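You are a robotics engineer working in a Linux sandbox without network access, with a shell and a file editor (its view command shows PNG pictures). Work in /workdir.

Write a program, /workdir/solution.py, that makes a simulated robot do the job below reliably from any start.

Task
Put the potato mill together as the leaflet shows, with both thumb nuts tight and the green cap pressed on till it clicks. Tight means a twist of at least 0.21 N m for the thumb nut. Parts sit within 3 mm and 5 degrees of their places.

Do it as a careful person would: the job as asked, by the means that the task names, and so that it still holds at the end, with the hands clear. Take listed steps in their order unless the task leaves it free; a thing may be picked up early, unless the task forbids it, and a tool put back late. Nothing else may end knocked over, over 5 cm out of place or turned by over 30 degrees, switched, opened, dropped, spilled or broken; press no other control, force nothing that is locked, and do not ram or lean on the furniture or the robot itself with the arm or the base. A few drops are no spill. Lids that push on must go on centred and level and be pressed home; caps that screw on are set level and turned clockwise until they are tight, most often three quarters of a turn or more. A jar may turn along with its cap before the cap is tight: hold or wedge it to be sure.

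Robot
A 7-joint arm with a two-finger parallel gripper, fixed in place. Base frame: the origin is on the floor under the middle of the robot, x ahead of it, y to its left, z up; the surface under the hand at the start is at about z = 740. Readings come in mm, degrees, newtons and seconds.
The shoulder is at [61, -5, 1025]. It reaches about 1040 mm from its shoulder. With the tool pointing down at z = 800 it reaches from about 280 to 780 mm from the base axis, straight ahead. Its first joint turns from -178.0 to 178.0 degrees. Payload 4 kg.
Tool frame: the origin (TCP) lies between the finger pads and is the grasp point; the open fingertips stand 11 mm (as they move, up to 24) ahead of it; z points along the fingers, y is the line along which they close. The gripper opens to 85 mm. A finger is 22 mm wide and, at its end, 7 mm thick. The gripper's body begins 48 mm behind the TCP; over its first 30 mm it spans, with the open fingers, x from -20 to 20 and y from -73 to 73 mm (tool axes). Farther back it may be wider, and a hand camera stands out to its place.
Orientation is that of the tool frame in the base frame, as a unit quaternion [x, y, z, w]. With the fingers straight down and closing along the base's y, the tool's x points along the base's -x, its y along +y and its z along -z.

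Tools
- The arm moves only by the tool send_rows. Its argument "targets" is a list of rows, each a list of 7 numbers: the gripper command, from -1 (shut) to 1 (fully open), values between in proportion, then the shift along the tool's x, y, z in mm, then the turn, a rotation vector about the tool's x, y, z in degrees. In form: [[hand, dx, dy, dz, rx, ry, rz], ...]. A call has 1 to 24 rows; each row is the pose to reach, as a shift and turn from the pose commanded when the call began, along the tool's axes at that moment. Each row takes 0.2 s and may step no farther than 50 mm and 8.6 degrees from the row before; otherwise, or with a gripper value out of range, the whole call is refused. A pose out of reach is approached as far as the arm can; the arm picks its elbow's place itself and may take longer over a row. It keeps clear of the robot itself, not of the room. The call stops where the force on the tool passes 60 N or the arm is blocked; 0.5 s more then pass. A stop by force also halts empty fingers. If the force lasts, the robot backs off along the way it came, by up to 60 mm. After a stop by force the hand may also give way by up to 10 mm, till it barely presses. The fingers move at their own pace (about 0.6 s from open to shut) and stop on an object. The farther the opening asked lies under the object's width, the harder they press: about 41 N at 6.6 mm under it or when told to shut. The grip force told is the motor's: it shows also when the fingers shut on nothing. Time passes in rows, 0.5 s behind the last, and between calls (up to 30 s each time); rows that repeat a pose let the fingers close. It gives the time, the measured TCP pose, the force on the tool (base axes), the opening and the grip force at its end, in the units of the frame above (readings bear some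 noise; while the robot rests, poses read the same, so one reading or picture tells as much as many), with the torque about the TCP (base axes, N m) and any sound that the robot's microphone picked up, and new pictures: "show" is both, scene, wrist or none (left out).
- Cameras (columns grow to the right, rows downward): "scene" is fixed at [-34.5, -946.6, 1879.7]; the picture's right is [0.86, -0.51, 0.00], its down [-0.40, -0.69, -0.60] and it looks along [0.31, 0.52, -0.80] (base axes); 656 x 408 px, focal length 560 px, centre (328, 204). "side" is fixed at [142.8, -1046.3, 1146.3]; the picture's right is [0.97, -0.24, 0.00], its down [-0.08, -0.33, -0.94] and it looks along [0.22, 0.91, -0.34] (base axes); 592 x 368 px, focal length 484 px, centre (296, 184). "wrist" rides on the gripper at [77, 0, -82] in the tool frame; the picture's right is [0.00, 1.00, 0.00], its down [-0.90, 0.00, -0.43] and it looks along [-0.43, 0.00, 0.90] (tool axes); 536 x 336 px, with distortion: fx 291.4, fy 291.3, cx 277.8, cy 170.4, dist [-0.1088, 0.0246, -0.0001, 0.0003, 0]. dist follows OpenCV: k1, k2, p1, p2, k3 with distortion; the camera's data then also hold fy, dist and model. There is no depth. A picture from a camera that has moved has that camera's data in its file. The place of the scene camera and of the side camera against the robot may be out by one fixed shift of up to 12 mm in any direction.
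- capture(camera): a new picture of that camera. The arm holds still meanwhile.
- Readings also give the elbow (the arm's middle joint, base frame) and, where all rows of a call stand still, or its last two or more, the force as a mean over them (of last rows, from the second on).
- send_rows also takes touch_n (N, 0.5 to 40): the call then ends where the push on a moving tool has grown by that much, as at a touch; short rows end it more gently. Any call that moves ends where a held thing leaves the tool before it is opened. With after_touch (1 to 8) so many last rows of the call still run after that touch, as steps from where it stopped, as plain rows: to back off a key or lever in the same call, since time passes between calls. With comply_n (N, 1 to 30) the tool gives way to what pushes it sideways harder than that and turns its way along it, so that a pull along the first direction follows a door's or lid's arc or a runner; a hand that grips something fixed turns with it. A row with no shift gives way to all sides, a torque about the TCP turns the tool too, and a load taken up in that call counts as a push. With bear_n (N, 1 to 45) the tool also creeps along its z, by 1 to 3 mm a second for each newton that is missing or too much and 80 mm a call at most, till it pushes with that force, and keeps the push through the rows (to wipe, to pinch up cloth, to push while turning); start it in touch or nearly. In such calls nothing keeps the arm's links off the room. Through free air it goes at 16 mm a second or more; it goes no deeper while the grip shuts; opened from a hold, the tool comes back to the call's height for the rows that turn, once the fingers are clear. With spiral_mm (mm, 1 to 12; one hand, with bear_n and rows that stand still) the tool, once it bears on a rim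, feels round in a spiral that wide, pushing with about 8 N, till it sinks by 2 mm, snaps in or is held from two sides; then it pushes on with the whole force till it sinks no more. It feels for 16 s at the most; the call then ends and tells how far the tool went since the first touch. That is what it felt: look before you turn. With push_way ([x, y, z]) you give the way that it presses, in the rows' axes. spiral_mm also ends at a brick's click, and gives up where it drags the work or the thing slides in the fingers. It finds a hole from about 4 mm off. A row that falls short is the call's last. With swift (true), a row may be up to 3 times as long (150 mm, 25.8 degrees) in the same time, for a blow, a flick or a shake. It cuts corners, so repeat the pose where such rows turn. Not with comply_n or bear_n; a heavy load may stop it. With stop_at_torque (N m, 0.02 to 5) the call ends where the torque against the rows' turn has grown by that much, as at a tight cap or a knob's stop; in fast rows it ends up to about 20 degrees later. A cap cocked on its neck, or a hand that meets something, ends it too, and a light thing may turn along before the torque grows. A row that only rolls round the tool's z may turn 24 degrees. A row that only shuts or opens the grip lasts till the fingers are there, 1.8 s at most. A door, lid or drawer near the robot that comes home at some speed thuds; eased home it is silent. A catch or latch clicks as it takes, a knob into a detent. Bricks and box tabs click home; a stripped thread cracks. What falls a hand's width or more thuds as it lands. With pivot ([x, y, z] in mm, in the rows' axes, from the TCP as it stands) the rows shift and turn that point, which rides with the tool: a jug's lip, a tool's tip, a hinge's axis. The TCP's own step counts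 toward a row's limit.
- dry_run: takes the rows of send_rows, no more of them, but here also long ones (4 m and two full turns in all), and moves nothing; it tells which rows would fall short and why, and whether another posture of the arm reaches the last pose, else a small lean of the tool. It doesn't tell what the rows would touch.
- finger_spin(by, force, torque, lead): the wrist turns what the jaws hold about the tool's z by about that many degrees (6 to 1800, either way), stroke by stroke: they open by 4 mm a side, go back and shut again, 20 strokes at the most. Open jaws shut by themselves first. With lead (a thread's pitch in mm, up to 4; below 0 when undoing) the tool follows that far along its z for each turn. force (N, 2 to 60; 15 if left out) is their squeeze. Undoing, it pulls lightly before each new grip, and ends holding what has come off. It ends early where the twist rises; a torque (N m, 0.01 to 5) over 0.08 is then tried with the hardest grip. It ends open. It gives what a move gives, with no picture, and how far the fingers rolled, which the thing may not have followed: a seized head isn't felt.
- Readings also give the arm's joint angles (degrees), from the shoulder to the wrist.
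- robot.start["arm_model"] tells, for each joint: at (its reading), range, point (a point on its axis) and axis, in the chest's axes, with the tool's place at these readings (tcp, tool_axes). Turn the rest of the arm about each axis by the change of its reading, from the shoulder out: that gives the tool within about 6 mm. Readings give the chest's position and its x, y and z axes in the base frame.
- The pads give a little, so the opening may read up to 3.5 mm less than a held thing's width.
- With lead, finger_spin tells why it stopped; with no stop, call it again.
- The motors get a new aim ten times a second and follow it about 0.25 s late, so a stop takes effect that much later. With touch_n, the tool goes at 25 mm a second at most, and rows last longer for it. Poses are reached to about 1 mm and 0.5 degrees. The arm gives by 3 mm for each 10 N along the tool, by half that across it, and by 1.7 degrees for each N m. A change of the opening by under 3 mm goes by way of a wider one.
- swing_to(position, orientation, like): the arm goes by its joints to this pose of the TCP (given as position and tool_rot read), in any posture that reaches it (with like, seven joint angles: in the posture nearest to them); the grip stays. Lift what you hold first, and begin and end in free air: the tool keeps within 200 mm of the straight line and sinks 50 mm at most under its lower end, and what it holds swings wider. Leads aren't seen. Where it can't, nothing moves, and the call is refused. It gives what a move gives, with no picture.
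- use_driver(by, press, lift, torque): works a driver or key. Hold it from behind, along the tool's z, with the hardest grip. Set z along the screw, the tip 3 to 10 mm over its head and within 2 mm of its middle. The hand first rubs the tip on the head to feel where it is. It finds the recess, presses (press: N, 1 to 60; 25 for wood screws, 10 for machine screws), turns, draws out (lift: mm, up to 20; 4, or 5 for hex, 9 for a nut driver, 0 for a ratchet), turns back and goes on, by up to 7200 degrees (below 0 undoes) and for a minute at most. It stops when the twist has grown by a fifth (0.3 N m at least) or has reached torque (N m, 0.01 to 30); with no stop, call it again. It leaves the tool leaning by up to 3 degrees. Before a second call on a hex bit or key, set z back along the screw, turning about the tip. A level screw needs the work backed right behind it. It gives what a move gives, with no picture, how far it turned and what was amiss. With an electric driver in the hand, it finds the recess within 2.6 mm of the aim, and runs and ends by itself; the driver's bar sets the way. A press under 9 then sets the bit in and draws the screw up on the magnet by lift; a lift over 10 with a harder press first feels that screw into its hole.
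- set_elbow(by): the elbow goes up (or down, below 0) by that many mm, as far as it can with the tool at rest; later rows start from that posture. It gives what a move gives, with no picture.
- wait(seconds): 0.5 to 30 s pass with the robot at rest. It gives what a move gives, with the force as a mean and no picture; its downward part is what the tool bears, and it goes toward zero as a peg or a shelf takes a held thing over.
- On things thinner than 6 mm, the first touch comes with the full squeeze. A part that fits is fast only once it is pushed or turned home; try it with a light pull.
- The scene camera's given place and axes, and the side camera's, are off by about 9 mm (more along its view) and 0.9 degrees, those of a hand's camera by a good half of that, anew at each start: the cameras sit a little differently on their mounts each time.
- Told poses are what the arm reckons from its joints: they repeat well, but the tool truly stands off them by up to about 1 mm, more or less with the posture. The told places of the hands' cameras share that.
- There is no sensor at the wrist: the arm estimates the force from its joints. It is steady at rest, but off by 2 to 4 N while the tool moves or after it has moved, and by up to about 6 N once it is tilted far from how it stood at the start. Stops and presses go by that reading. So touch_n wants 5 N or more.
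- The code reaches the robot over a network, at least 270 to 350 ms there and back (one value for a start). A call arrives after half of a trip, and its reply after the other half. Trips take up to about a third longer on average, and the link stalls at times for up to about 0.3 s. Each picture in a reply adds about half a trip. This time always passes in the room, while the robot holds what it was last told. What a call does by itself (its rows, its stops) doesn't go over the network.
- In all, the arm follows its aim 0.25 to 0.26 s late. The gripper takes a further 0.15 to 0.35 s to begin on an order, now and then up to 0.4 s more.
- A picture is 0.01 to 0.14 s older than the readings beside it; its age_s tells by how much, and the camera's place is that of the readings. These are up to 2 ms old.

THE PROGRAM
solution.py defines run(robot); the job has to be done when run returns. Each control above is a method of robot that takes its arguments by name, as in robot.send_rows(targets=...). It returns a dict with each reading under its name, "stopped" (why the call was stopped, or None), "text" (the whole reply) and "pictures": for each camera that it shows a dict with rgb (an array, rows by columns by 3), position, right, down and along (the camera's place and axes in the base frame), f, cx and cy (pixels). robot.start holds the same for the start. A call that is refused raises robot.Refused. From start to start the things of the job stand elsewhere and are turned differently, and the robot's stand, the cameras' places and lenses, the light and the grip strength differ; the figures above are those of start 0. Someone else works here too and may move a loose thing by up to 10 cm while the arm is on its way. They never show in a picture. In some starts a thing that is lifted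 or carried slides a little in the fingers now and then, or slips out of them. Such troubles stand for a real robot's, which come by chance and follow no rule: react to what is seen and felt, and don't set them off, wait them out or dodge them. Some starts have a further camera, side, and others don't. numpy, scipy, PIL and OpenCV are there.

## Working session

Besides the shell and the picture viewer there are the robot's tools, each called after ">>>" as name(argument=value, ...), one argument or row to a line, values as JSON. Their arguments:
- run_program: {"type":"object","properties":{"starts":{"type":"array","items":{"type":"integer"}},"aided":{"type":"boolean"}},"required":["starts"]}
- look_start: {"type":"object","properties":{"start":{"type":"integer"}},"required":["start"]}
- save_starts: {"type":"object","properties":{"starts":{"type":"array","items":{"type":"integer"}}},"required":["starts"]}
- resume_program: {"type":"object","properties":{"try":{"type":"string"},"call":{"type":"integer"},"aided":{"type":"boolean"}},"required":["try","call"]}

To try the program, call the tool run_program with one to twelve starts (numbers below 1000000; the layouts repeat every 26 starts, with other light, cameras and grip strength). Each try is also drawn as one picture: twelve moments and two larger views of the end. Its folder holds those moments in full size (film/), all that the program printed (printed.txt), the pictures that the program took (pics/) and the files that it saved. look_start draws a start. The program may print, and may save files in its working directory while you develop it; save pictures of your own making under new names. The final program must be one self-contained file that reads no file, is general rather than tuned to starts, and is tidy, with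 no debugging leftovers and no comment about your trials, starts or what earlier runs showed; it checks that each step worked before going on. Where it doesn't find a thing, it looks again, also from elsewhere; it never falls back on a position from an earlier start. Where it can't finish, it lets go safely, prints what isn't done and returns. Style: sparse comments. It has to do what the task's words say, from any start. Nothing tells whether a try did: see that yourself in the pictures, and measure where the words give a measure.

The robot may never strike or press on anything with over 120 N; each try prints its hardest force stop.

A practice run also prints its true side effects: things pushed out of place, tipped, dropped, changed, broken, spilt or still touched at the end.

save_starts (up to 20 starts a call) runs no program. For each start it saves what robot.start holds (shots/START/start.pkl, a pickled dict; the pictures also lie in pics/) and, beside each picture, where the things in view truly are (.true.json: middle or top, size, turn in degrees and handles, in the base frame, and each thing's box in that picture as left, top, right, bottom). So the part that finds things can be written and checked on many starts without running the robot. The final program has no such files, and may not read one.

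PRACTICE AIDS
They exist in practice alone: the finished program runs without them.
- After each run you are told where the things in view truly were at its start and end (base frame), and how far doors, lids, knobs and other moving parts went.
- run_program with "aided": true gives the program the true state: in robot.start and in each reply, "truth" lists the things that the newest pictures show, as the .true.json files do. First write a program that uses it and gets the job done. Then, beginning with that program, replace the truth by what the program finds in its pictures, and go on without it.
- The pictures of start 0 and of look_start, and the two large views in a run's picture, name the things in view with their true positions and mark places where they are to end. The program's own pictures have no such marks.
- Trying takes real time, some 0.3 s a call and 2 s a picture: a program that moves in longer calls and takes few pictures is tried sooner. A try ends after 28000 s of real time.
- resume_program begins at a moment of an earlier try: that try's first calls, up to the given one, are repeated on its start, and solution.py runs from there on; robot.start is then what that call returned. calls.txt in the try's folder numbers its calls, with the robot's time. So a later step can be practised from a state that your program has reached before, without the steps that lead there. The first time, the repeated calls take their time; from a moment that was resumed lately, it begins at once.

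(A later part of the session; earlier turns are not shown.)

```bash
cd /workdir && cat src/c_view.py src/d_plan.py
```

```text
# ---------------------------------------------------------------- pictures and model fitting

class View:
    """One picture. `told` is the camera's pose as read, `mount` the correction found for it."""

    def __init__(self, pic, mount=None):
        self.rgb = cv2.GaussianBlur(np.asarray(pic["rgb"], np.float32), (0, 0), .6)
        R = Rotation.from_matrix(np.c_[pic["right"], pic["down"], pic["along"]]).as_matrix()
        self.told = pose(pic["position"], R)
        self.T = self.told if mount is None else self.told @ mount
        self.f = np.array([pic["f"], pic.get("fy", pic["f"])])
        self.centre = np.array([pic["cx"], pic["cy"]])
        self.dist = np.array(pic.get("dist", np.zeros(5)))
        self.size = np.array(self.rgb.shape[1::-1])
        self.blockers = []

    def pixels(self, P, T=None):
        C = apply(inv(self.T if T is None else T), P)
        xy = np.clip(C[..., :2] / np.maximum(C[..., 2:], 1), -1.6, 1.6)
        x, y, (k1, k2, p1, p2) = xy[..., :1], xy[..., 1:], self.dist[:4]
        r = x * x + y * y
        xy = xy * (1 + k1 * r + k2 * r * r + 2 * (p1 * y + p2 * x)) + r * [p2, p1]
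        return xy * self.f + self.centre

    def inside(self, uv, margin=3):
        return ((uv > margin) & (uv < self.size - 1 - margin)).all(-1)

    def sample(self, image, uv):
        if not uv.size:
            return np.zeros(uv.shape[:-1] + image.shape[2:])
        out = cv2.remap(image, np.float32(uv).reshape(len(uv), -1, 2), None, cv2.INTER_LINEAR,
                        borderMode=cv2.BORDER_REPLICATE)
        return out.reshape(uv.shape[:-1] + image.shape[2:])

    def clear(self):
        """1 where the fingers leave the picture free."""
        mask = np.ones(self.rgb.shape[:2], np.float32)
        for shape, T in self.blockers:
            for solid in shape.solids:
                cv2.fillConvexPoly(mask, cv2.convexHull(np.int32(self.pixels(apply(T, solid.skin(20))))), 0)
        return mask

    def shows(self, P, others=()):
        ok = self.inside(self.pixels(P))
        for shape, T in [*self.blockers, *others]:
            if ok.any():
                ok[ok] = ~shape.hides(apply(inv(T), P[ok]), apply(inv(T), self.T[:3, 3]))
        return ok

    def outline(self, shape, T, others=(), spacing=2.5):
        """Visible edge points of a shape (in its own frame) and their normals in the picture."""
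        eye = apply(inv(T), self.T[:3, 3])
        P, way = shape.edges(eye, spacing * norm(eye - shape.middle) / self.f[0])
        keep = self.shows(apply(T, P), others)
        P, way = P[keep], way[keep]
        d = self.pixels(apply(T, P + .1 * way)) - self.pixels(apply(T, P))
        return P, unit(d) @ [[0, 1], [-1, 0]]

    def match(self, shape, T, reach, others=()):
        """For each edge point, the picture's edge within `reach` pixels of it and its weight."""
        P, n = self.outline(shape, T, others)
        uv = self.pixels(apply(T, P))
        s = np.arange(-np.ceil(reach) - 1, np.ceil(reach) + 1.1, .5)
        line = uv[:, None] + s[:, None] * n[:, None]
        side = (n @ [[0, 1], [-1, 0]])[:, None]
        rgb = sum(self.sample(self.rgb, line + k * side) for k in (-1, 0, 1)) / 3
        g = norm(rgb[:, 2:] - rgb[:, :-2], axis=2)
        lo, mid, hi = g[:, :-2], g[:, 1:-1], g[:, 2:]
        contrast = mid / np.sqrt(rgb[:, 2:-2].sum(2) + 30)
        strength = np.where((mid >= lo) & (mid > hi) & (contrast > .17), contrast / (contrast + .5), 0)
        i = np.arange(len(P)), (strength * np.exp(-(s[2:-2] / reach) ** 2)).argmax(1)
        off = s[2:-2][i[1]] + .25 * (hi[i] - lo[i]) / np.maximum(2 * mid[i] - lo[i] - hi[i], 1e-6)
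        return P, n, uv + np.clip(off, -reach - 1, reach + 1)[:, None] * n, strength[i]

    def support(self, shape, T, others=(), tolerance=1.):
        """How many edge points show, and how many of them the picture bears out."""
        P, n, uv, w = self.match(shape, T, 2, others)
        near = abs(((self.pixels(apply(T, P)) - uv) * n).sum(1)) < tolerance
        return np.array([len(P), (near & (w > 0)).sum()])


def descend(misfit, x, weight, leeway, scale):
    """Robust Gauss-Newton steps; each x stays near 0 as far as its leeway says."""
    for _ in range(2):
        r = misfit(x)
        J = np.stack([(misfit(x + d) - r) / .01 for d in .01 * np.eye(len(x))], 1)
        for _ in range(2):
            w = weight / (1 + (r / scale) ** 2)
            step = -np.linalg.solve(J.T * w @ J + np.diag(leeway ** -2.), J.T @ (w * r) + x / leeway ** 2)
            x, r = x + step, r + J @ step
    return x


def fit(shape, T, views, leeway, reaches=(3, 2, 1.5, 1.2), others=(), frame=np.eye(3)):
    """Moves T onto the edges. `leeway` is that of each shift and turn in `frame` (0: fixed)."""
    leeway = np.array(leeway, float)
    axes = np.kron(np.eye(2), frame)[:, leeway > 0]
    x = np.zeros(axes.shape[1])
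    for reach in reaches:
        seen = [(v, *v.match(shape, nudged(T, axes @ x), reach, others)) for v in views]

        def misfit(x):
            M = nudged(T, axes @ x)
            return np.hstack([((v.pixels(apply(M, P)) - uv) * n).sum(1) for v, P, n, uv, _ in seen])

        x = descend(misfit, x, np.hstack([s[4] for s in seen]), leeway[leeway > 0], .4 * reach)
    return nudged(T, axes @ x)


def calibrate(views, things, mount, reaches):
    """Adjusts the hand camera's mount and the things' places together, so that all views agree."""
    def posed(i, x):
        dx, dy, yaw = x[6 + 3 * i:9 + 3 * i]
        return nudged(things[i].T, np.array([dx, dy, 0, 0, 0, yaw]))

    x = np.zeros(6 + 3 * len(things))
    leeway = np.array([4, 4, 4, .7, .7, .7] + [8, 8, 4] * len(things))
    for reach in reaches:
        seen = [(v, i, *v.match(t.shape, posed(i, x), reach)) for v in views for i, t in enumerate(things)
                if v.inside(v.pixels(t.middle()), -60)]

        def misfit(x):
            M, T = mount @ nudged(np.eye(4), x[:6]), [posed(i, x) for i in range(len(things))]
            return np.hstack([((v.pixels(apply(T[i], P), v.told @ M) - uv) * n).sum(1) for v, i, P, n, uv, _ in seen])

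        x = descend(misfit, x, np.hstack([s[-1] for s in seen]), leeway, .4 * reach)
        for v in views:
            v.T = v.told @ mount @ nudged(np.eye(4), x[:6])
    for i, t in enumerate(things):
        t.T = posed(i, x)
    return mount @ nudged(np.eye(4), x[:6])


# ---------------------------------------------------------------- reach and clearance

SHOULDER = np.array([60, 0, 1025.])
UPPER_ARM, FOREARM, WRIST = 420.8, 314.3, 309.5
MAST = np.array([-55, 167, 0.])
TRUNK = np.vstack([rod(50, 740, 1100).skin(12) + SHOULDER * X, rod(36, 740, 1500).skin(12) + MAST])
APPROACH = 60


def forward(q):
    """Elbow, wrist and tool pose at joint angles q."""
    R = rz(q[0]) @ ry(q[1])
    elbow = SHOULDER + UPPER_ARM * R[:, 2]
    R = R @ rz(-q[2]) @ ry(q[3])
    wrist = elbow + FOREARM * R[:, 2]
    R = R @ rz(-q[4]) @ ry(q[5]) @ rz(180 - q[6])
    return elbow, wrist, pose(wrist + WRIST * R[:, 2], R)


def mast_gap(elbow, wrist):
    s = np.linspace(0, 1, 12)[:, None]
    P = np.vstack([SHOULDER + s * (elbow - SHOULDER), elbow + s * (wrist - elbow)])
    return norm((P - MAST)[:, :2], axis=1).min()


def posture(T):
    """Elbow-up joint angles for a tool pose, the elbow swung aside only for the mast; None if out of reach."""
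    W = T[:3, 3] - WRIST * T[:3, 2] - SHOULDER
    if not 255 < norm(W) < 727:
        return None
    ahead = bearing(W)
    for j1 in np.arange(min(ahead, 95), min(ahead, 95) - 31, -5):
        a, b, c = rz(-j1) @ W
        k = (UPPER_ARM ** 2 + a * a + b * b + c * c - FOREARM ** 2) / (2 * UPPER_ARM * np.hypot(a, c))
        if k > .999:
            return None
        j2 = 90 - np.degrees(np.arctan2(c, a) + np.arccos(k))
        elbow = SHOULDER + UPPER_ARM * (rz(j1) @ ry(j2))[:, 2]
        if mast_gap(elbow, SHOULDER + W) < 100:
            continue
        f = ry(-j2) @ [a, b, c] - UPPER_ARM * Z
        j3, j4 = -bearing(f), angle(f, Z)
        M = (rz(j1) @ ry(j2) @ rz(-j3) @ ry(j4)).T @ T[:3, :3] @ rz(180)
        sign = 1 if M[0, 2] > 0 else -1
        q = np.array([j1, j2, j3, j4, -bearing(sign * M[:2, 2]), sign * angle(M[:, 2], Z),
                      -bearing(sign * M[2, :2] * [-1, 1])])
        return q if abs(q[2]) < 85 and abs(q[5]) < 112 and abs(q[6]) < 135 else None


def strain(T):
    """How awkward a tool pose is for the arm."""
    q = posture(T)
    if q is None:
        return np.inf
    return (abs(q[6]) / 90) ** 3 + (q[4] / 50) ** 2 + np.clip(28 - q[5], 0, 30) / 5 + max(0, 28 - q[3]) / 5


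def hand_gap(T, width, cloud, sweep=0):
    """The least distance of the hand from the table and the cloud; all but the pads count as 4 mm thicker."""
    spans = hand_spans(width)
    spans[:, 0, 2] -= sweep
    extra = np.r_[0, np.full(len(spans) - 1, 4)]
    up = T[2, :3]
    table = (np.minimum(spans[:, 0] * up, spans[:, 1] * up)[:, ::2].sum(1) - spans[:, 1, 1] * abs(up[1])
             + T[2, 3] - TABLE - extra).min()
    P = apply(inv(T), cloud)
    P[:, 1] = abs(P[:, 1])
    P = P[(P[:, 1] < 110) & (abs(P[:, 0] - 20) < 120) & (P[:, 2] < 55), None]
    d = np.maximum(spans[:, 0] - P, P - spans[:, 1])
    gaps = norm(np.maximum(d, 0), axis=2) + np.minimum(d.max(2), 0) - extra
    return (gaps.min(initial=30) if table > .8 else -1) if len(P) else (30 if table > .8 else -1)


def backed(T, by):
    return T @ pose(-by * Z)


def between(A, B, s):
    return pose(A[:3, 3] + s * (B[:3, 3] - A[:3, 3]), A[:3, :3] @ turn(s * turn_of(A[:3, :3].T @ B[:3, :3])))


def steps(A, B, shift, spin):
    n = int(max(norm(B[:3, 3] - A[:3, 3]) / shift, norm(turn_of(A[:3, :3].T @ B[:3, :3])) / spin)) + 1
    return [between(A, B, (i + 1) / n) for i in range(n)]


class Room:
    """What the hand has to keep clear of while it handles `thing`."""

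    def __init__(self, things, thing=None):
        self.cloud = np.vstack([TRUNK] + [t.cloud() for t in things if t is not thing])
        free = [t.cloud() for t in things] + [t.T[:3, 3] + 270 * S[:3, 0] for t in things if t.kind is BASE for S in ROUND]
        self.sides = ConvexHull(np.vstack([TRUNK] + free)[:, :2]).equations if things else np.zeros((1, 3))

    def near(self, p):
        return self.cloud[norm(self.cloud - p, axis=1) < 420]

    def overhang(self, T):
        """How far the hand stands out over the area that the things show to be free of walls."""
        P = apply(T, [(103, 0, -95), (-64, 0, -95), (0, 74, -70), (0, -74, -70), (50, 0, -350), (-50, 0, -350),
                      (0, 50, -350), (0, -50, -350)])
        return max(0, (P[:, :2] @ self.sides[:, :2].T + self.sides[:, 2]).max())

    def gap(self, T, width, load=None):
        """`load` is a carried thing, posed in the tool's frame."""
        gap = hand_gap(T, width, self.cloud)
        if load:
            box = Box(load.shape.middle, np.ptp(load.shape.cloud, axis=0))
            gap = min(gap, box.gap(apply(inv(T @ load.T), self.cloud)).min())
        return gap

    def line_gap(self, A, B, width, load):
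        path = steps(A, B, 20, 8)
        return min(self.gap(T, width, load) for T in path) if all(posture(T) is not None for T in path) else -99

    def free_spots(self, kind, outline):
        """The roomiest spots of the table within an outline of places where things have stood."""
        sides = ConvexHull(outline[:, :2]).equations
        xs, ys = (np.arange(a, b, 30) for a, b in zip(outline.min(0)[:2], outline.max(0)[:2]))
        spots = [np.array([x, y, TABLE]) for x in xs for y in ys if (sides @ [x, y, 1]).max() < -kind.shape.radius]
        tall = .6 * np.minimum(self.cloud[:, 2] - TABLE, 150)

        def worth(p):
            free = (norm((self.cloud - p)[:, :2], axis=1) - tall).min() - kind.shape.radius
            return min(free, 70) - abs(norm((p - SHOULDER)[:2]) - 500) / 6 if free > 5 else -np.inf

        chosen = []
        for p in sorted(spots, key=worth, reverse=True):
            if len(chosen) < 3 and worth(p) > -np.inf and all(norm(p - c) > 80 for c in chosen):
                chosen.append(p)
        return chosen

    def aloft(self, T, width, load, height):
        """A pose over T, drawn in towards the robot if need be, with hand and load above `height`."""
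        low = apply(T @ load.T, load.shape.cloud)[:, 2].min() if load else T[2, 3] - 30
        if low > height:
            return T
        inward, best = unit((SHOULDER - T[:3, 3]) * [1, 1, 0]), (-np.inf, T)
        for pull in (0, 25, -25, 50, -50, 80, 120, 160, 210):
            up = shifted(T, (height - low) * Z + pull * inward)
            gap = self.line_gap(T, up, width, load)
            best = max(best, (min(gap, 12) - abs(pull) / 60, up), key=lambda b: b[0])
            if gap > 12:
                break
        return best[1]


def cheapest(options, limit, penalty):
    """The best of (cost, value) options once penalty(value) is added, if under the limit."""
    best = None
    for cost, value in sorted(options, key=lambda o: o[0]):
        if cost >= limit:
            break
        cost += penalty(value)
        if cost < limit:
            limit, best = cost, (cost, value)
    return best


Plan = collections.namedtuple("Plan", "cost thing grip start goal release")


def plan_transfer(thing, goals, rise, room, slide=0, shunned=()):
    """The best grip, and the part's poses before and after, to bring it down from `rise` over one of the goals.

    The part may be let go up to `slide` above its goal. Returns None if no grip serves for both ends.
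    """
    kind, best, limit = thing.kind, None, 60
    starts = [thing.T @ F @ S for F in kind.flips for S in kind.turns]
    at_start, at_goal = room.near(thing.T[:3, 3]), room.near(goals[0][:3, 3])

    def crowding(T, gap):
        return np.inf if gap < 2 else 2 * max(0, 7 - gap) + 4 * max(0, 1 - gap / 20) + max(0, room.overhang(T) - 50) / 8

    def facing(poses):
        """Those at which the hand comes from above, with the fingers about level."""
        return [P for P in poses if P[2, :3] @ grip.T[:3, 2] < -.55 and abs(P[2, :3] @ grip.T[:3, 1]) < .45]

    def pick_penalty(start):
        T = start @ grip.T
        if any(norm(T - S) < 3 and norm((T - S)[:3, :3]) < .1 for S in shunned):
            return np.inf
        if posture(backed(T, APPROACH)) is None or posture(shifted(T, 35 * Z)) is None:
            return np.inf
        return crowding(T, hand_gap(T, grip.open, at_start, APPROACH))

    def release_height(goal):
        for up in np.arange(0, slide + 1, 8):
            gap = min(hand_gap(shifted(goal @ grip.T, h * Z), grip.open, at_goal, 20) for h in (up, up + 25))
            if gap > (2 if up + 8 > slide else 6):
                return up, gap
        return 0, -1

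    def place_penalty(goal):
        up, gap = release_height(goal)
        return up / 16 + crowding(goal @ grip.T, gap) + strain(shifted(goal @ grip.T, rise * Z))

    for grip in sorted(kind.grips, key=lambda g: g.cost):
        if grip.cost >= limit:
            break
        if not facing(starts) or not facing(goals):
            continue
        if hand_gap(shifted(grip.T, 1000 * Z), grip.open, kind.shape.cloud + 1000 * Z, APPROACH) < 1:
            continue
        pick = cheapest([(strain(S @ grip.T), S) for S in facing(starts)], limit - grip.cost, pick_penalty)
        place = pick and cheapest([(strain(G @ grip.T), G) for G in facing(goals)], limit - grip.cost - pick[0],
                                  place_penalty)
        if place:
            limit = grip.cost + pick[0] + place[0]
            best = Plan(limit, thing, grip, pick[1], place[1], release_height(place[1])[0])
    return best


def plan_setting_down(thing, spot, room, shunned=()):
    """Ways to bring a part to a spot on the table: standing, or else lying so that it can be stood up from there."""
    kind = thing.kind
    choices = [[kind.lying(spot, 0, yaw) for yaw in range(0, 360, 15)]]
    if not thing.upright():
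        homeward = bearing(SHOULDER - spot) + 90
        choices += [[kind.lying(spot, tilt, homeward + yaw) @ S for S in kind.turns]
                    for tilt in kind.rests[:0:-1] for yaw in (0, 50, -50, 100, -100)]
    return filter(None, (plan_transfer(thing, goals, 35, room, 0, shunned) for goals in choices))


def plan_stroke(nut, room):
    """The widest swing of the hand round a nut, as a grip and its tool poses in the tightening sense."""
    cloud, options = room.near(nut.T[:3, 3]), []
    for grip in nut.kind.grips[:7]:
        ring = [nut.T @ pose(R=rz(-a)) @ grip.T for a in range(0, 360, 8)]
        costs = np.array([strain(T) if hand_gap(T, grip.open, cloud) > 1.5 else np.inf for T in ring])
        for first, length in itertools.product(range(len(ring)), range(4, 24)):
            run = (first + np.arange(length)) % len(ring)
            if costs[run].max() < 5:
                options.append((length - abs(grip.lean) / 3 - costs[run].mean(), grip, [ring[i] for i in run]))
    if not options:
        raise Failed("the hand has no room to turn it")
    return max(options, key=lambda o: o[0])[1:]
```

```bash
cd /workdir && cat src/e_arm.py src/f_find.py
```

```text
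# ---------------------------------------------------------------- moving the arm

class Arm:
    def __init__(self, robot):
        self.robot, self.hand, self.mount, self.bias = robot, 1., np.eye(4), np.zeros(3)
        self.loaded, self.heard = False, ""
        self.note(robot.start)

    def note(self, reply):
        """Takes in a reply's readings and returns why the call was stopped, if it was."""
        self.reply, self.q, self.width = reply, np.array(reply["joint angles"]), reply["gripper_width"]
        self.T = pose(reply["position"] + self.bias, Rotation.from_quat(reply["tool_rot"]).as_matrix())
        self.heard += "".join(line for line in reply["text"].splitlines() if line.startswith("heard"))
        if self.loaded and (self.width < 1 or "left the tool" in (reply["stopped"] or "")):
            self.loaded = False
            raise Failed("it slipped out of the fingers")
        return reply["stopped"]

    def send(self, path, **options):
        rows = [[self.hand, *map(float, M[:3, 3]), *map(float, turn_of(M[:3, :3]))] for M in inv(self.T) @ path]
        try:
            return self.note(self.robot.send_rows(targets=rows, show="none", **options))
        except self.robot.Refused as why:
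            raise Failed(f"a move was refused: {why}")

    def move(self, T, step=35, spin=7.5, **options):
        """Goes straight to T, easing in at the end."""
        for _ in range(12):
            path = steps(self.T, T, step, spin)
            if len(path) < 24:
                return self.send(path[:-1] + [between(([self.T] + path)[-2], T, .7), T], **options)
            stopped = self.send(path[:22], **options)
            if stopped:
                return stopped
        return "it makes no headway"

    def set_fingers(self, width):
        self.hand, self.loaded = float(np.clip(width / 42.5 - 1, -1, 1)), False
        self.send([self.T])

    def check(self, stopped, T):
        if stopped and norm(self.T[:3, 3] - T[:3, 3]) > 10:
            raise Failed(f"the arm was stopped: {stopped}")

    def swing(self, T):
        q = posture(T)
        if q is None:
            raise Failed("a pose is out of reach")
        try:
            self.check(self.note(self.robot.swing_to(position=(T[:3, 3] - self.bias).tolist(), like=q.tolist(),
                                                     orientation=Rotation.from_matrix(T[:3, :3]).as_quat().tolist())), T)
        except self.robot.Refused:
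            for P in [forward(j)[2] for j in np.linspace(self.q, q, 5)[1:-1]] + [T]:
                self.check(self.move(P), P)

    def travel(self, T, room, load=None):
        """Goes to T over the top of things, or straight if it is near and the way is clear."""
        over = None
        if len(steps(self.T, T, 35, 7.5)) > 4 or room.line_gap(self.T, T, self.width, load) < 8:
            for height in TABLE + np.array([125, 170, 205, 250, 295]):
                up, over = (room.aloft(P, self.width, load, height) for P in (self.T, T))
                a, b = posture(up), posture(over)
                if a is not None and b is not None and all(
                        room.gap(forward(q)[2], self.width, load) > 18 for q in np.linspace(a, b, 25)[1:-1]):
                    break
            if up is not self.T:
                self.check(self.move(up, 25 if load else 35), up)
            self.swing(over)
        if over is not T:
            self.check(self.move(T), T)

    def look(self):
        view = View(self.robot.capture(camera="wrist")["pictures"]["wrist"], self.mount)
        offset = (view.told @ inv(CAMERA))[:3, 3] - self.T[:3, 3]
        self.bias, self.T = self.bias + offset, shifted(self.T, offset)
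        view.blockers = [(fingers(self.width), self.T)]
        return view

    def viewpoint(self, target, eye, twist, room):
        """A tool pose that aims the camera at the target from about `eye`, the last joint near `twist`."""
        def penalty(T):
            return np.inf if room.gap(T, self.width) < 25 or room.overhang(T) > 60 else 0

        options = []
        for pull in (0, 50, 100, 160, 230, -50, -100):
            at = eye - pull * unit((eye - SHOULDER) * [1, 1, 0])
            for roll in range(0, 360, 15):
                T = pose(at, align(Z, target - at) @ rz(roll)) @ inv(CAMERA)
                cost = strain(T) + abs(pull) / 12
                if cost < np.inf:
                    options.append((cost + abs(posture(T)[6] - twist) / 15, T))
        best = cheapest(options, 99, penalty)


# ---------------------------------------------------------------- finding things

def share(counts):
    return counts[1] / (counts[0] + 5)


def blurred(image, sigma):
    return cv2.GaussianBlur(np.float32(image), (0, 0), sigma)


def grown(mask, size):
    return cv2.dilate(np.float32(mask), np.ones((size, size)))


def edge_field(view):
    """Each pixel's edge direction as a double-angle vector, of length near 1 on a clear edge."""
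    root = np.sqrt(view.rgb + 8)
    gx, gy = cv2.Sobel(root, -1, 1, 0), cv2.Sobel(root, -1, 0, 1)
    power = (gx * gx + gy * gy).sum(2)
    field = np.dstack([(gx * gx - gy * gy).sum(2), 2 * (gx * gy).sum(2)])
    return field / (power + 1.5 + 8 * np.median(power))[..., None]


def scan(shape, poses, fields, axes, span, step):
    """Slides each pose over a grid along two axes; returns (score, pose) where it best meets the edges."""
    ticks = np.arange(-(span // step), span // step + 1) * step
    grid = np.stack(np.meshgrid(ticks, ticks), -1).reshape(-1, 2)
    found = []
    for T in poses:
        score = np.zeros(len(grid))
        for view, field in fields:
            P, n = view.outline(shape, T, spacing=np.clip(shape.radius / 10, 3, 8))
            P = apply(T, P)
            slopes = np.stack([(view.pixels(P + a) - view.pixels(P - a)).ravel() / 2 for a in axes])
            seen = view.sample(field, view.pixels(P) + (grid @ slopes).reshape(len(grid), -1, 2))
            score += seen[..., 0] @ (n[:, 0] ** 2 - n[:, 1] ** 2) + seen[..., 1] @ (2 * n.prod(1)) - .1 * len(P)
        found.append((score.max(), shifted(T, grid[score.argmax()] @ axes)))
    return sorted(found, key=lambda f: -f[0])


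def footprint(thing, ground, margin):
    ij = ((thing.cloud() - ground[0, 0]) / 3).round().astype(int)[:, :2]
    ij = ij[((ij >= 0) & (ij < len(ground))).all(1)]
    mask = np.zeros(ground.shape[:2])
    mask[ij[:, 1], ij[:, 0]] = 1
    return grown(mask, margin) > 0


def clash(a, b):
    """Whether two things would be in one place. The sieve's holes look like the edges of any grey part."""
    if b.kind is SIEVE and a.kind.tint == "grey":
        return norm((a.middle() - b.middle())[:2]) < 48
    return norm(a.middle() - b.middle()) < 16


class Search:
    """Looks for things in a set of pictures, within `reach` of a place on the table."""

    def __init__(self, views, place, reach):
        self.views, self.place, self.reach = views, np.r_[place[:2], TABLE], reach
        logs = {v: np.log(blurred(v.rgb, .6) + 4) @ np.float32([[0, 1, 0], [1, -1, 1], [0, 0, -1]]) for v in views}
        lit = {v: np.median(c[c[..., 0] > np.percentile(c[..., 0], 65)], 0) for v, c in logs.items()}
        white = np.median(list(lit.values()), 0)
        self.colours = {v: np.moveaxis(c - [lit[v][0], *white[1:]], 2, 0) for v, c in logs.items()}
        self.edges = {v: edge_field(v) for v in views}

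    def tinted(self, view, kind):
        return TINTS[kind.tint](*self.colours[view])

    def seeds(self, kind, things, deck=None):
        """Spots on the table or a deck where the views agree on a patch of the kind's colour, the likeliest first."""
        centre, reach = self.place, min(self.reach, 420) if kind is LEAFLET else self.reach
        if deck:
            centre, reach = deck.middle() * [1, 1, 0] + (deck.cloud()[:, 2].min() + DECKS[deck.kind]) * Z, 180
        ticks = np.arange(-reach, reach, 3.)
        ground = centre + np.dstack([*np.meshgrid(ticks, ticks), np.zeros([len(ticks)] * 2)])
        total, weight = np.zeros((2, *ground.shape[:2]))
        for view in self.views:
            mask = self.tinted(view, kind)
            if kind.tint == "grey":
                mask = mask * grown(norm(self.edges[view], axis=2) > .5, 3)
            uv = view.pixels(ground + min(kind.height / 2, 15) * Z)
            seen = view.inside(uv) * view.sample(view.clear(), uv)
            total += seen * np.sqrt(view.sample(blurred(mask, 1), uv))
            weight += seen
        agreed = (total / (weight + .5)) ** 2
        for t in things:
            if t.kind is LEAFLET:
                P = apply(inv(t.T), ground)
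                agreed[(P[..., 1] > -95) & (abs(P[..., 0]) < 215) | (P[..., 1] > 70)] = 0
            elif t.kind.tint == kind.tint or t.shape.radius < 40:
                agreed[footprint(t, ground, 3)] = 0
        size = np.sqrt(np.ptp(kind.shape.cloud, axis=0)[:2].prod()) / 8
        blobs = blurred(agreed, size) - blurred(agreed, 2.5 * size)
        peaks = (blobs == ndimage.maximum_filter(blobs, int(3 * size))) & (blobs > .012)
        peaks &= (norm(ground - self.place, axis=2) < self.reach + 30) & (norm(ground[..., :2], axis=2) > 150)
        if deck:
            peaks &= footprint(deck, ground, 9)
        return ground[peaks][np.argsort(-blobs[peaks])]

    def best_views(self, P, things):
        others = [(t.shape, t.T) for t in things]
        around = P + 25 * np.array([X, -X, Y, -Y, Z])
        shown = {v: v.shows(around, others).mean() ** 2 / norm(v.T[:3, 3] - P) for v in self.views}
        return sorted((v for v in self.views if shown[v]), key=shown.get)[-4:]

    def judge(self, thing, views, things):
        """Edge points in view, and those of them that lie on an edge of the thing's colour."""
        counts = np.zeros(2)
        for view in views:
            P, n, uv, w = view.match(thing.shape, thing.T, 2, thing.neighbours(things))
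            near = abs(((view.pixels(apply(thing.T, P)) - uv) * n).sum(1)) < 1.1
            counts += len(P), view.sample(grown(self.tinted(view, thing.kind), 7), uv) @ (near & (w > 0))
        return counts

    def fields(self, kind, spot, blur, things):
        """The best views of a spot, each with its edges of the kind's colour blurred by so many mm."""
        return [(v, blurred(self.edges[v] * grown(self.tinted(v, kind), 7)[..., None],
                            blur * v.f[0] / norm(v.T[:3, 3] - spot))) for v in self.best_views(spot + 15 * Z, things)]

    def candidate(self, kind, seed, things):
        radius, plane = kind.shape.radius, np.array([X, Y])
        step = np.clip(radius / 20, 2, 6)
        fields, found = self.fields(kind, seed, .7 * step, things), [(-np.inf, 0, Thing(kind, pose()))]
        for tilt in kind.rests if fields else ():
            poses = [kind.lying(seed, tilt, yaw) for yaw in kind.yaws(tilt, 100 * step / radius)]
            poses = [T for T in poses if kind is not LEAFLET or T[:3, 1] @ seed > 0]
            T = scan(kind.shape, poses, fields, plane, 12 + .6 * radius, step)[0][1]
            for fine in (3, 1.5) if radius > 110 else ():
                fields = self.fields(kind, T[:3, 3], .7 * fine, things) or fields
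                poses = [T @ pose(R=rz(a * fine / 2.5 + flip)) for a in range(-6, 7) for flip in (0, 180)[:1 + (kind is STAND)]]
                T = scan(kind.shape, poses, fields, plane, 10 * fine, fine)[0][1]
            found.append(self.settle(Thing(kind, T), [f[0] for f in fields], things))
        return max(found, key=lambda f: f[0])

    def settle(self, thing, views, things):
        """Fits a thing to the views; returns the evidence for it, the share of its edges found, and the thing."""
        others = thing.neighbours(things)
        thing.T = fit(thing.shape, thing.T, views, thing.leeway(5), (4, 2.5, 1.5), others)
        counts = self.judge(thing, views, things)
        if thing.kind.grips and len(views) > 1 and .4 < share(counts) < .7:
            askew = Thing(thing.kind, fit(thing.shape, thing.T, views, [3, 3, 2, 4, 4, 4], (4, 2.5, 1.5), others))
            better = self.judge(askew, views, things)
            if share(better) > max(share(counts) + .15, .72):
                thing.T, counts = askew.T, better
        return (counts[1] - .45 * counts[0]) / max(len(views), 2), share(counts), thing

    def holds(self, thing, things):
        """Whether a thing is still about where it was, as far as the views tell. Its pose is made exact."""
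        views = self.best_views(thing.middle() + 10 * Z, [t for t in things if t is not thing and not t.placed])
        if len(views) < 2:
            return True
        _, support, fitted = self.settle(Thing(thing.kind, thing.T), views, things=[t for t in things if t is not thing])
        if support > .6:
            thing.T = fitted.T
        return support > .45

    def find(self, wanted, things, least):
        """Adds to `things` those of the wanted kinds that show with at least that much evidence."""
        decks = [t for t in things if t.kind in DECKS and t.upright()
                 and norm((t.middle() - self.place)[:2]) < self.reach + t.shape.radius]
        seeds = [(kind, self.seeds(kind, things, deck)) for kind in dict.fromkeys(wanted)
                 for deck in [None] + [d for d in decks if kind.shape.radius < 70 and d.kind.tint != kind.tint]]
        found = []
        for rank in range(10):
            found += [self.candidate(kind, spots[rank], things) for kind, spots in seeds if rank < len(spots)]
            missing, chosen = list(wanted), []
            for evidence, support, thing in sorted(found, key=lambda f: -f[0]):
                apart = not any(clash(thing, t) for t in things + [c[1] for c in chosen])
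                if thing.kind in missing and evidence > least and support > (.6 if thing.kind.grips else .5) and apart:
                    missing.remove(thing.kind)
                    chosen.append((support, thing))
            if not missing and rank >= len(wanted) - 1 and min(c[0] for c in chosen) > .8 - .025 * rank:
                break
        self.found = found  # DEV
        things += [c[1] for c in chosen]
        return missing
```

```bash
cd /workdir && cat src/g_job.py
```

```text
# ---------------------------------------------------------------- knowing the table

# Kinds in the order in which they are looked for, the plainest first.
WAVES = [[BASE], [LEAFLET], [STAND], [BRIDGE], [SIEVE], [HOPPER], [BOWL], [CAP], [NUT, NUT, COLLAR], [CREAM, CREAM],
         [BLACK, BLACK], [CRANK], [SPINDLE]]

# Camera stops round a place: bearing from straight out, distance of the aim and of the eye, height, last joint.
OVERHEAD = [(0, 0, 0, 470, 0), (180, 80, 130, 470, 0), (90, 200, 80, 470, -90), (270, 200, 80, 470, 90)]
RING = [(45, 320, 190, 430, 0), (90, 320, 190, 430, -90), (135, 320, 190, 430, -90), (180, 150, 90, 430, -100),
        (225, 320, 190, 430, 0), (270, 320, 190, 430, 90), (315, 320, 190, 430, 90), (0, 100, 60, 430, 100)]
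OUTER = [(300, 450, 240, 420, 0), (250, 450, 260, 420, 0), (200, 350, 230, 420, 90), (160, 350, 230, 420, -90),
         (110, 450, 260, 420, 0), (60, 450, 240, 420, 0)]
CLOSE = [(100, 0, 140, 350, -60), (180, 0, 100, 370, 0), (260, 0, 140, 350, 60)]


class Table:
    """Where the things are, and the looking that it takes to know."""

    def __init__(self, arm):
        self.arm, self.things, self.outline = arm, [], None

    def one(self, kind):
        return next(t for t in self.things if t.kind is kind)

    def loose(self, kind):
        return [t for t in self.things if t.kind is kind and not t.placed]

    def missing(self, waves=WAVES):
        counts = collections.Counter(k for wave in waves for k in wave)
        return list((counts - collections.Counter(t.kind for t in self.things)).elements())

    def tour(self, place, stops):
        place = np.r_[place[:2], TABLE]
        for side, aim, eye, height, twist in stops:
            way, room = rz(bearing(place - SHOULDER) + side) @ X, Room(self.things)
            T = self.arm.viewpoint(place + aim * way, place + eye * way + height * Z, twist, room)
            if T is not None:
                self.arm.travel(T, room)
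                yield self.arm.look()

    def identify(self, search, least, waves=WAVES):
        for wave in waves:
            if self.missing([wave]):
                n = len(self.things)  # DEV
                search.find(self.missing([wave]), self.things, least)
                for t in self.things[n:]: log('found', t.kind.name, np.array([f[:2] for f in search.found if f[2] is t][0]), error(self, t))  # DEV

    def survey(self):
        """Finds the base, then everything round it, and calibrates the hand camera on what it sees."""
        arm, scene = self.arm, self.arm.robot.start["pictures"]["scene"]
        aim = scene["position"] + np.array(scene["along"]) * (TABLE - scene["position"][2]) / scene["along"][2]
        arm.move(shifted(arm.T, max(0, TABLE + 330 - arm.T[2, 3]) * Z))
        arm.set_fingers(0)
        for view in self.tour(aim, OVERHEAD):
            if not Search([view], aim, 420).find([BASE], self.things, 10):
                break
        else:
            raise Failed("the base was not found")
        base = self.one(BASE)
        views = [view, *self.tour(base.middle(), RING)]
        arm.mount = calibrate(views, [base], arm.mount, (12, 8, 5, 3, 2))
        self.identify(Search(views, base.middle(), 620), 10)
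        level = [t for t in self.things if t.kind is not LEAFLET and t.T[2, 2] > .9995]
        arm.mount = calibrate(views, level, arm.mount, (3, 2, 1.5, 1.2))
        log('mount', arm.mount[:3, 3], turn_of(arm.mount[:3, :3]), [k.name for k in self.missing()]); np.save('mount.npy', arm.mount)  # DEV
        if self.missing():
            self.identify(Search(views + list(self.tour(base.middle(), OUTER)), base.middle(), 660), 5)
        self.outline = np.vstack([t.cloud() for t in self.things if t.kind is not LEAFLET])

    def move_mill(self, T):
        """Takes T for the base's pose; what is mounted goes along."""
        change = T @ inv(self.one(BASE).T)
        for t in self.things:
            if t.placed or t.kind is BASE:
                t.T = change @ t.T

    def review(self, place, stops, reach):
        """Takes new pictures round a place and brings the things there up to date. Returns their Search."""
        self.arm.set_fingers(0)
        search, base = Search(list(self.tour(place, stops)), place, reach), self.one(BASE)
        rest = [t for t in self.things if t is not base and not t.placed]
        before = base.T
        if not search.holds(base, self.things) and not search.find([BASE], rest, 5):
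            base.T = min((rest[-1].T @ S for S in HALVES), key=lambda T: norm((T - before)[:3, :3]))
        now, base.T = base.T, before
        self.move_mill(now)
        log('base now', (now - before)[:3, 3], error(self, base))  # DEV
        self.things = [t for t in self.things if t.placed or not t.kind.grips or search.holds(t, self.things)]
        return search

    def seek(self, kind, search=None):
        """Looks for a lost part in the pictures at hand, then in new ones of the whole table."""
        for stops in (None, RING, OUTER + RING[::2]):
            if stops:
                search = self.review(self.one(BASE).middle(), stops, 660)
            if search:
                self.identify(search, 7, WAVES[3:])
            if kind not in self.missing():
                return

    def refit(self, thing, views, leeway, reaches=(6, 4, 2.5, 1.5, 1.2), T=None, frame=np.eye(3)):
        """A thing's pose as the views show it, and how many of its edge points show and match."""
        others = thing.neighbours(self.things)
        T = fit(thing.shape, thing.T if T is None else T, views, leeway, reaches, others, frame)
        return T, sum(v.support(thing.shape, T, others) for v in views)


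# ---------------------------------------------------------------- the job

class Step:
    """A part's seat on the base. It goes on over `mate`, may be let go up to `slide` above the seat,
    and stays `proud` of it until it is driven home."""

    def __init__(self, kind, x, z, mate=BASE, slide=0, proud=0):
        self.kind, self.seat, self.mate, self.slide, self.proud = kind, pose([x, 0, z]), mate, slide, proud
        self.thing = None


def leaflet_steps():
    return [Step(BLACK, POST, 18, slide=48), Step(BLACK, -POST, 18, slide=48), Step(BOWL, 0, 18), Step(HOPPER, 0, 78),
            Step(SIEVE, 0, 82), Step(SPINDLE, 0, 85, SIEVE), Step(CREAM, POST, 86), Step(CREAM, -POST, 86),
            Step(COLLAR, 0, 113.3, SPINDLE), Step(BRIDGE, 0, 138), Step(NUT, POST, 150, proud=6),
            Step(NUT, -POST, 150, proud=6), Step(CRANK, 0, 154.5, SPINDLE), Step(CAP, 0, 168.5, SPINDLE, proud=3)]


TIGHT = .35


class Job(Table):
    def __init__(self, robot):
        super().__init__(Arm(robot))
        self.steps, self.plan, self.held = leaflet_steps(), None, None

    def goals(self, step):
        seat = self.one(BASE).T @ step.seat
        if step.mate is not BASE:
            mate = self.one(step.mate).T
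            seat[:2, 3] = apply(mate, (seat[2, 3] - mate[2, 3]) * Z)[:2]
            if step.kind is CRANK:
                seat[:3, :3] = rz(bearing(mate[:3, 0]))
        return [seat @ S for S in (HALVES if step.kind is CRANK else step.kind.turns)]

    def entry(self, step):
        """How far over its seat a part first meets what it goes on."""
        if step.kind in (BOWL, SIEVE):
            return 8
        mate = self.one(SPINDLE if step.kind is BRIDGE else step.mate)
        return mate.T[2, 3] + mate.kind.height - self.one(BASE).T[2, 3] - step.seat[2, 3]

    def hover(self, step):
        """How far over its seat a part is held for a look."""
        return max(self.entry(step), BASE.height - 30 * (step.mate is SIEVE) - step.seat[2, 3]) + 22

    def route(self, step, thing, room, shunned, spots, depth):
        """The cost of getting a part to its seat with up to `depth` stops on the table, and the moves for it."""
        plan = plan_transfer(thing, self.goals(step), self.hover(step), room, step.slide, shunned)
        best = (plan.cost, [plan]) if plan else (np.inf, [])
        for spot in spots if depth and best[0] > 22 else ():
            for first in plan_setting_down(thing, spot, room, shunned):
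                if first.cost + 8 < best[0]:
                    cost, rest = self.route(step, Thing(step.kind, first.goal), room, (), [spot], depth - 1)
                    best = min(best, (first.cost + cost + 8, [first] + rest), key=lambda b: b[0])
            if best[0] < 45:
                break
        return best

    def choose(self, step, shunned):
        """The moves that bring the handiest part of a step's kind to its seat."""
        rooms = {t: Room(self.things, t) for t in self.loose(step.kind)}
        for depth in range(4):
            cost, moves = min((self.route(step, t, room, shunned, depth and room.free_spots(step.kind, self.outline), depth)
                               for t, room in rooms.items()), key=lambda b: b[0])
            if cost < (np.inf if depth else 22):
                return moves
        raise Failed("no grip was found for it")

    def plan_clearing(self, step):
        """A move that takes a part away before the growing mill walls it in, if one is needed."""
        base, index = self.one(BASE), self.steps.index(step)
        mill = [Thing(s.kind, base.T @ s.seat) for s in self.steps[:index]]
        later = [t for t in self.things if t.kind in [s.kind for s in self.steps[index:]] or not t.kind.grips]
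        for thing in self.loose(step.kind):
            if norm((thing.middle() - base.middle())[:2]) < 250 and thing.upright():
                room = Room(later + mill, thing)
                plan = plan_transfer(thing, [thing.T @ S for S in step.kind.turns], 35, room)
                if plan is None or plan.cost > 24:
                    plans = [p for spot in Room(self.things + mill, thing).free_spots(step.kind, self.outline)
                             for p in plan_setting_down(thing, spot, Room(self.things, thing))]
                    best = min(plans, key=lambda p: p.cost, default=None)
                    if best and (plan is None or best.cost < plan.cost - 10):
                        return best

    def pick(self):
        arm, thing, grip = self.arm, self.plan.thing, self.plan.grip
        thing.T = self.plan.start
        arm.set_fingers(grip.open)
        arm.travel(backed(thing.T @ grip.T, APPROACH), Room(self.things))
        seen, counts = self.refit(thing, [arm.look()], thing.leeway(4))
        moved = norm(apply(seen, grip.at) - apply(thing.T, grip.at))
        log('pick', thing.kind.name, 'lean', grip.lean, 'cost', self.plan.cost, 'support', share(counts), 'moved', moved, error(self, Thing(thing.kind, seen)))  # DEV
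        if share(counts) < .45 or moved > 7:
            raise Failed("it is not where it was")
        thing.T, T = seen, seen @ grip.T
        if arm.move(backed(T, 28), 16) or arm.move(T, 4, touch_n=9) and norm((arm.T - T)[:3, 3]) > 2:
            arm.move(backed(T, APPROACH), 16)
            raise Failed("the fingers met something")
        arm.set_fingers(0)
        log('width', arm.width, grip.width)  # DEV
        if arm.width < 1.5 or not -5 < arm.width - grip.width < 4:
            self.let_go()
            raise Failed("the grip missed it")
        self.held = inv(arm.T) @ thing.T
        self.held[1, 3] -= apply(self.held, grip.at)[1]
        arm.loaded = True
        arm.move(shifted(arm.T, 35 * Z), 9)

    def let_go(self):
        self.arm.set_fingers(self.plan.grip.open)
        self.arm.move(backed(self.arm.T, 20), 8)
        self.arm.move(backed(self.arm.T, APPROACH - 20), 16)

    def check_grip(self, view):
        """Finds where the part sits in the fingers now; returns the share of its edges that show there."""
        thing, tool = self.plan.thing, self.arm.T
        thing.T, frame = tool @ self.held, tool[:3, :3]
        T, counts = self.refit(thing, [view], [.2, .5, .2, .3, .2, .3], frame=frame)
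        support = share(counts)
        firm = support  # DEV
        if support < .85:
            pivot = tool @ pose(apply(self.held, self.plan.grip.at))
            poses = [pivot @ pose(R=ry(a)) @ inv(pivot) @ thing.T for a in range(-32, 33, 4)]
            ranked = scan(thing.shape, poses, [(view, blurred(edge_field(view), 2.5))], frame.T[::2], 12, 1)
            slid = [self.refit(thing, [view], [1, .7, 1, 1, 2, 1], T=start, frame=frame)
                    for start in [T] + [r[1] for r in ranked[:3]]]
            other, counts = max(slid, key=lambda s: share(s[1]))
            if share(counts) > max(support + .1, .55):
                T, support = other, share(counts)
            log('  slid?', share(counts), (inv(tool) @ other - self.held)[:3, 3], turn_of((inv(tool) @ other @ inv(self.held))[:3, :3]))  # DEV
        log('in hand', firm, support, 'shift', (inv(tool) @ T - self.held)[:3, 3], 'turn', turn_of((inv(tool) @ T @ inv(self.held))[:3, :3]), error(self, Thing(thing.kind, T)))  # DEV
        if support > .4:
            thing.T, self.held = T, inv(tool) @ T
        return support

    def carry(self, T):
        thing = self.plan.thing
        self.arm.travel(T, Room(self.things, thing), Thing(thing.kind, self.held))

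    def lay(self, goal):
        """Sets the held part down on the table."""
        arm = self.arm
        self.carry(shifted(goal @ inv(self.held), 35 * Z))
        self.check_grip(arm.look())
        T = goal @ inv(self.held)
        if not arm.move(shifted(T, 8 * Z), 5, touch_n=10):
            arm.move(shifted(T, -Z), 1.5, touch_n=8)
        self.plan.thing.T = goal
        self.let_go()

    def aim(self, step, goal, views):
        """Takes a picture of the held part over its place; returns the goal, made exact."""
        views.append(self.arm.look())
        if self.check_grip(views[-1]) <= .4:
            raise Failed("it does not show in the fingers")
        mate, thing = self.one(step.mate), self.plan.thing
        views[-1].blockers.append((thing.shape, thing.T))
        leeway = {BASE: [2, 2, .7, .15, .15, 1], SIEVE: [1, 1, 0, 0, 0, 0], SPINDLE: [1, 1, 0, .7, .7, 4]}[step.mate]
        T, counts = self.refit(mate, views, leeway)
        log('mate', counts, (T - mate.T)[:3, 3], turn_of(T[:3, :3] @ mate.T[:3, :3].T), error(self, Thing(mate.kind, T)))  # DEV
        if counts[0] > 60 and share(counts) < .45:
            raise Failed("its place is not where it was")
        if counts[0] > 25 and step.mate is BASE:
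            self.move_mill(T)
        elif counts[0] > 25:
            mate.T = T
        goal = min(self.goals(step), key=lambda G: norm(G - goal))
        release = shifted(goal @ inv(self.held), self.plan.release * Z)
        if posture(release) is None or Room(self.things, thing).gap(release, self.arm.width) < -1:
            raise Failed("it has slid too far in the fingers")
        return goal

    def lower(self, T, rise, end):
        """Feels the part on from `rise` over the tool pose T; returns how far it stays above `end`."""
        self.arm.move(shifted(T, (rise + 4) * Z), 4)
        stages = [(max(rise - 7, end), 1.6, 10), (end + 6, 5, 18), (end, 2, 12)]
        for height, step, touch in stages:
            if self.arm.T[2, 3] - T[2, 3] > height + 1 and self.arm.move(shifted(T, height * Z), step, touch_n=touch):
                break
        return self.arm.T[2, 3] - T[2, 3] - end

    def put(self, step):
        arm, goal, views = self.arm, self.plan.goal, []
        rise, hover = self.entry(step), self.hover(step)
        over = shifted(goal @ inv(self.held), hover * Z)
        ahead = unit(over[:3, 0] * [1, 1, 0])
        asides = [-22 * ahead] if step.kind.shape.radius < 40 else [30 * over[:3, 1]] * (step.kind is CRANK)
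        self.carry(next((P for P in (shifted(over, d) for d in asides) if posture(P) is not None), over))
        goal = self.aim(step, goal, views)
        if rise + 30 < hover or step.kind is CRANK:
            arm.move(shifted(goal @ inv(self.held), hover * Z), 12)
        for nudge in (0, 0, 1.3, -1.3):
            arm.move(shifted(goal @ inv(self.held), (rise + 12) * Z), 12)
            goal = self.aim(step, goal, views)
            tried = nudged(goal, np.r_[nudge * ahead, 0, 0, 2 * nudge * (step.kind is CRANK)])
            left = self.lower(tried @ inv(self.held), rise, max(self.plan.release, step.proud))
            log('down left', left, 'rise', rise, (arm.T - tried @ inv(self.held))[:2, 3], arm.reply['force'])  # DEV
            if left < 2.7:
                break
            arm.move(shifted(arm.T, (goal[2, 3] + rise + 12 - (arm.T @ self.held)[2, 3]) * Z), 6)
        else:
            arm.move(shifted(arm.T, (hover - rise - 12) * Z), 12)
            raise Failed("it does not go on")
        if step.kind is CAP:
            self.press(30)
        self.let_go()
        thing = self.plan.thing
        thing.T = shifted(goal, step.proud * (step.kind is NUT) * Z)
        if not self.shows_seated(thing):
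            raise Failed("it does not show in its place")
        thing.placed, step.thing = True, thing

    def shows_seated(self, thing):
        T, counts = self.refit(thing, [self.arm.look()], [1, 1, 0, 0, 0, 2 * (thing.kind.turns is not ROUND)], (3, 2, 1.2))
        log('placed', share(counts), (T - thing.T)[:3, 3], error(self, Thing(thing.kind, T)))  # DEV
        if share(counts) < .5 or norm((T - thing.T)[:3, 3]) > 2.5:
            return False
        if thing.kind in (SIEVE, SPINDLE):
            thing.T = T
        return True

    def recover(self, step, final):
        """After trouble: puts back what is held, and finds out where the part and the mill are now."""
        arm, thing = self.arm, self.plan.thing
        spot = arm.T[:3, 3] if self.held is not None else thing.middle()
        if arm.loaded:
            try:
                self.lay(self.plan.start)
            except Failed:
                if arm.loaded:
                    raise
                spot = arm.T[:3, 3]
        if arm.T[2, 3] < TABLE + 200:
            arm.move(shifted(arm.T, 40 * Z), 12)
        self.things.remove(thing)
        search = self.review(spot, CLOSE, 260)
        goal = min(self.goals(step), key=lambda G: norm(G - self.plan.goal))
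        seated = Thing(step.kind, shifted(goal, step.proud * (step.kind is NUT) * Z))
        views = [v for v in search.views if v.inside(v.pixels(seated.middle()))]
        if views and final:
            T, counts = self.refit(seated, views, [1, 1, 1, 0, 0, 3 * (step.kind.turns is not ROUND)], (2.5, 1.5, 1.2))
            log('seated?', counts, (T - seated.T)[:3, 3], share(search.judge(Thing(step.kind, T), views, self.things)))  # DEV
            if share(search.judge(Thing(step.kind, T), views, self.things)) > .6 and norm((T - seated.T)[:3, 3]) < 3:
                seated.T, seated.placed, step.thing = T, True, seated
                self.things.append(seated)
                return
        self.seek(step.kind, search)

    def mount(self, step):
        shunned = []
        for _ in range(9):
            if not self.loose(step.kind):
                self.seek(step.kind)
            if not self.loose(step.kind):
                raise Failed("it was not found")
            moves = self.choose(step, shunned)
            log('plan', [(m.grip.lean, round(m.cost)) for m in moves], moves[0].release)  # DEV
            self.attempt(step, moves[0], len(moves) == 1, shunned)
            if step.thing:
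                return
        raise Failed("it would not go into its place")

    def attempt(self, step, plan, final, shunned):
        self.plan, self.held = plan, None
        try:
            self.pick()
            if final:
                self.put(step)
            else:
                self.lay(plan.goal)
        except Failed as why:
            print(f"{step.kind.name}: {why}")
            log('TROUBLE', why)  # DEV
            if self.held is None or self.arm.loaded:
                shunned.append(plan.start @ plan.grip.T)
            self.recover(step, final)

    def clear_site(self):
        for step in self.steps[2:]:
            for _ in range(3):
                plan = self.plan_clearing(step)
                if plan is None:
                    break
                log('clearing', step.kind.name, plan.cost, plan.goal[:3, 3])  # DEV
                self.attempt(step, plan, False, [])

    def press(self, force):
        self.arm.send([self.arm.T] * 8, bear_n=force, push_way=(-self.arm.T[2, :3]).tolist())

    def click(self, cap):
        """Presses the cap with the shut fingertips unless it has clicked already."""
        arm = self.arm
        for force in (32, 44):
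            if "snap" in arm.heard or "click" in arm.heard:
                return
            tips = [cap.T @ S @ Grip(CAP.height * Z, 0, 0, lean).T for S in ROUND for lean in LEANS[:3]]
            T = min(tips, key=lambda T: strain(T) + 10 * (1 + T[2, 2]) ** .5)
            arm.set_fingers(0)
            arm.travel(shifted(T, 25 * Z), Room(self.things))
            arm.move(shifted(T, -6 * Z), 3, touch_n=8)
            self.press(force)
            arm.move(shifted(T, 40 * Z), 10)
        if not ("snap" in arm.heard or "click" in arm.heard):
            raise Failed("it did not click")

    def tighten(self, step):
        """Runs a nut down stroke by stroke with a soft grip, then pulls it tight with a hard one."""
        arm, nut = self.arm, step.thing
        nut.T = self.goals(step)[0]
        grip, path = plan_stroke(nut, Room(self.things, nut))
        log('stroke', grip.lean, len(path), posture(path[0]), posture(path[-1]))  # DEV
        path = [shifted(T, (1 - i / 15) * Z) for i, T in enumerate(path)]
        arm.set_fingers(grip.open)
        arm.travel(backed(path[0], 45), Room(self.things))
        if arm.move(path[0], 5, touch_n=10):
            raise Failed("the fingers met something")
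        for _ in range(3300 // (8 * len(path) - 8)):
            arm.set_fingers(grip.width - 3)
            if abs(arm.width - grip.width) > 3:
                raise Failed("the grip missed it")
            stopped = arm.send(path, stop_at_torque=TIGHT / 2)
            log('run', stopped, arm.width, arm.reply['wrist_torque'], arm.reply['force'])  # DEV
            self.swing_back(path, grip)
            if stopped:
                arm.set_fingers(0)
                before = arm.reply['wrist_torque']  # DEV
                stopped = arm.move(path[3], spin=1.2, stop_at_torque=TIGHT)
                log('firm', stopped, norm(turn_of((inv(path[0]) @ arm.T)[:3, :3])), before, arm.reply['wrist_torque'])  # DEV
                self.swing_back(path, grip)
                if "torque" in (stopped or ""):
                    break
        else:
            raise Failed("it does not get tight")
        arm.move(backed(arm.T, APPROACH), 12)
        if not self.shows_seated(nut):
            raise Failed("it is tight but not down on the bridge")

    def swing_back(self, path, grip):
        self.arm.set_fingers(grip.open)
        reached = min(range(len(path)), key=lambda i: norm((path[i] - self.arm.T)[:3, :3]))
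        self.arm.send(path[reached::-1])

    def assemble(self):
        self.survey()
        self.clear_site()
        for step in self.steps:
            self.perform(step)

    def perform(self, step):
        log('=====', step.kind.name, self.arm.robot.n, dump(self))  # DEV
        self.arm.heard = ""
        self.mount(step)
        if step.kind is NUT:
            self.tighten(step)
        if step.kind is CAP:
            self.click(step.thing)
```

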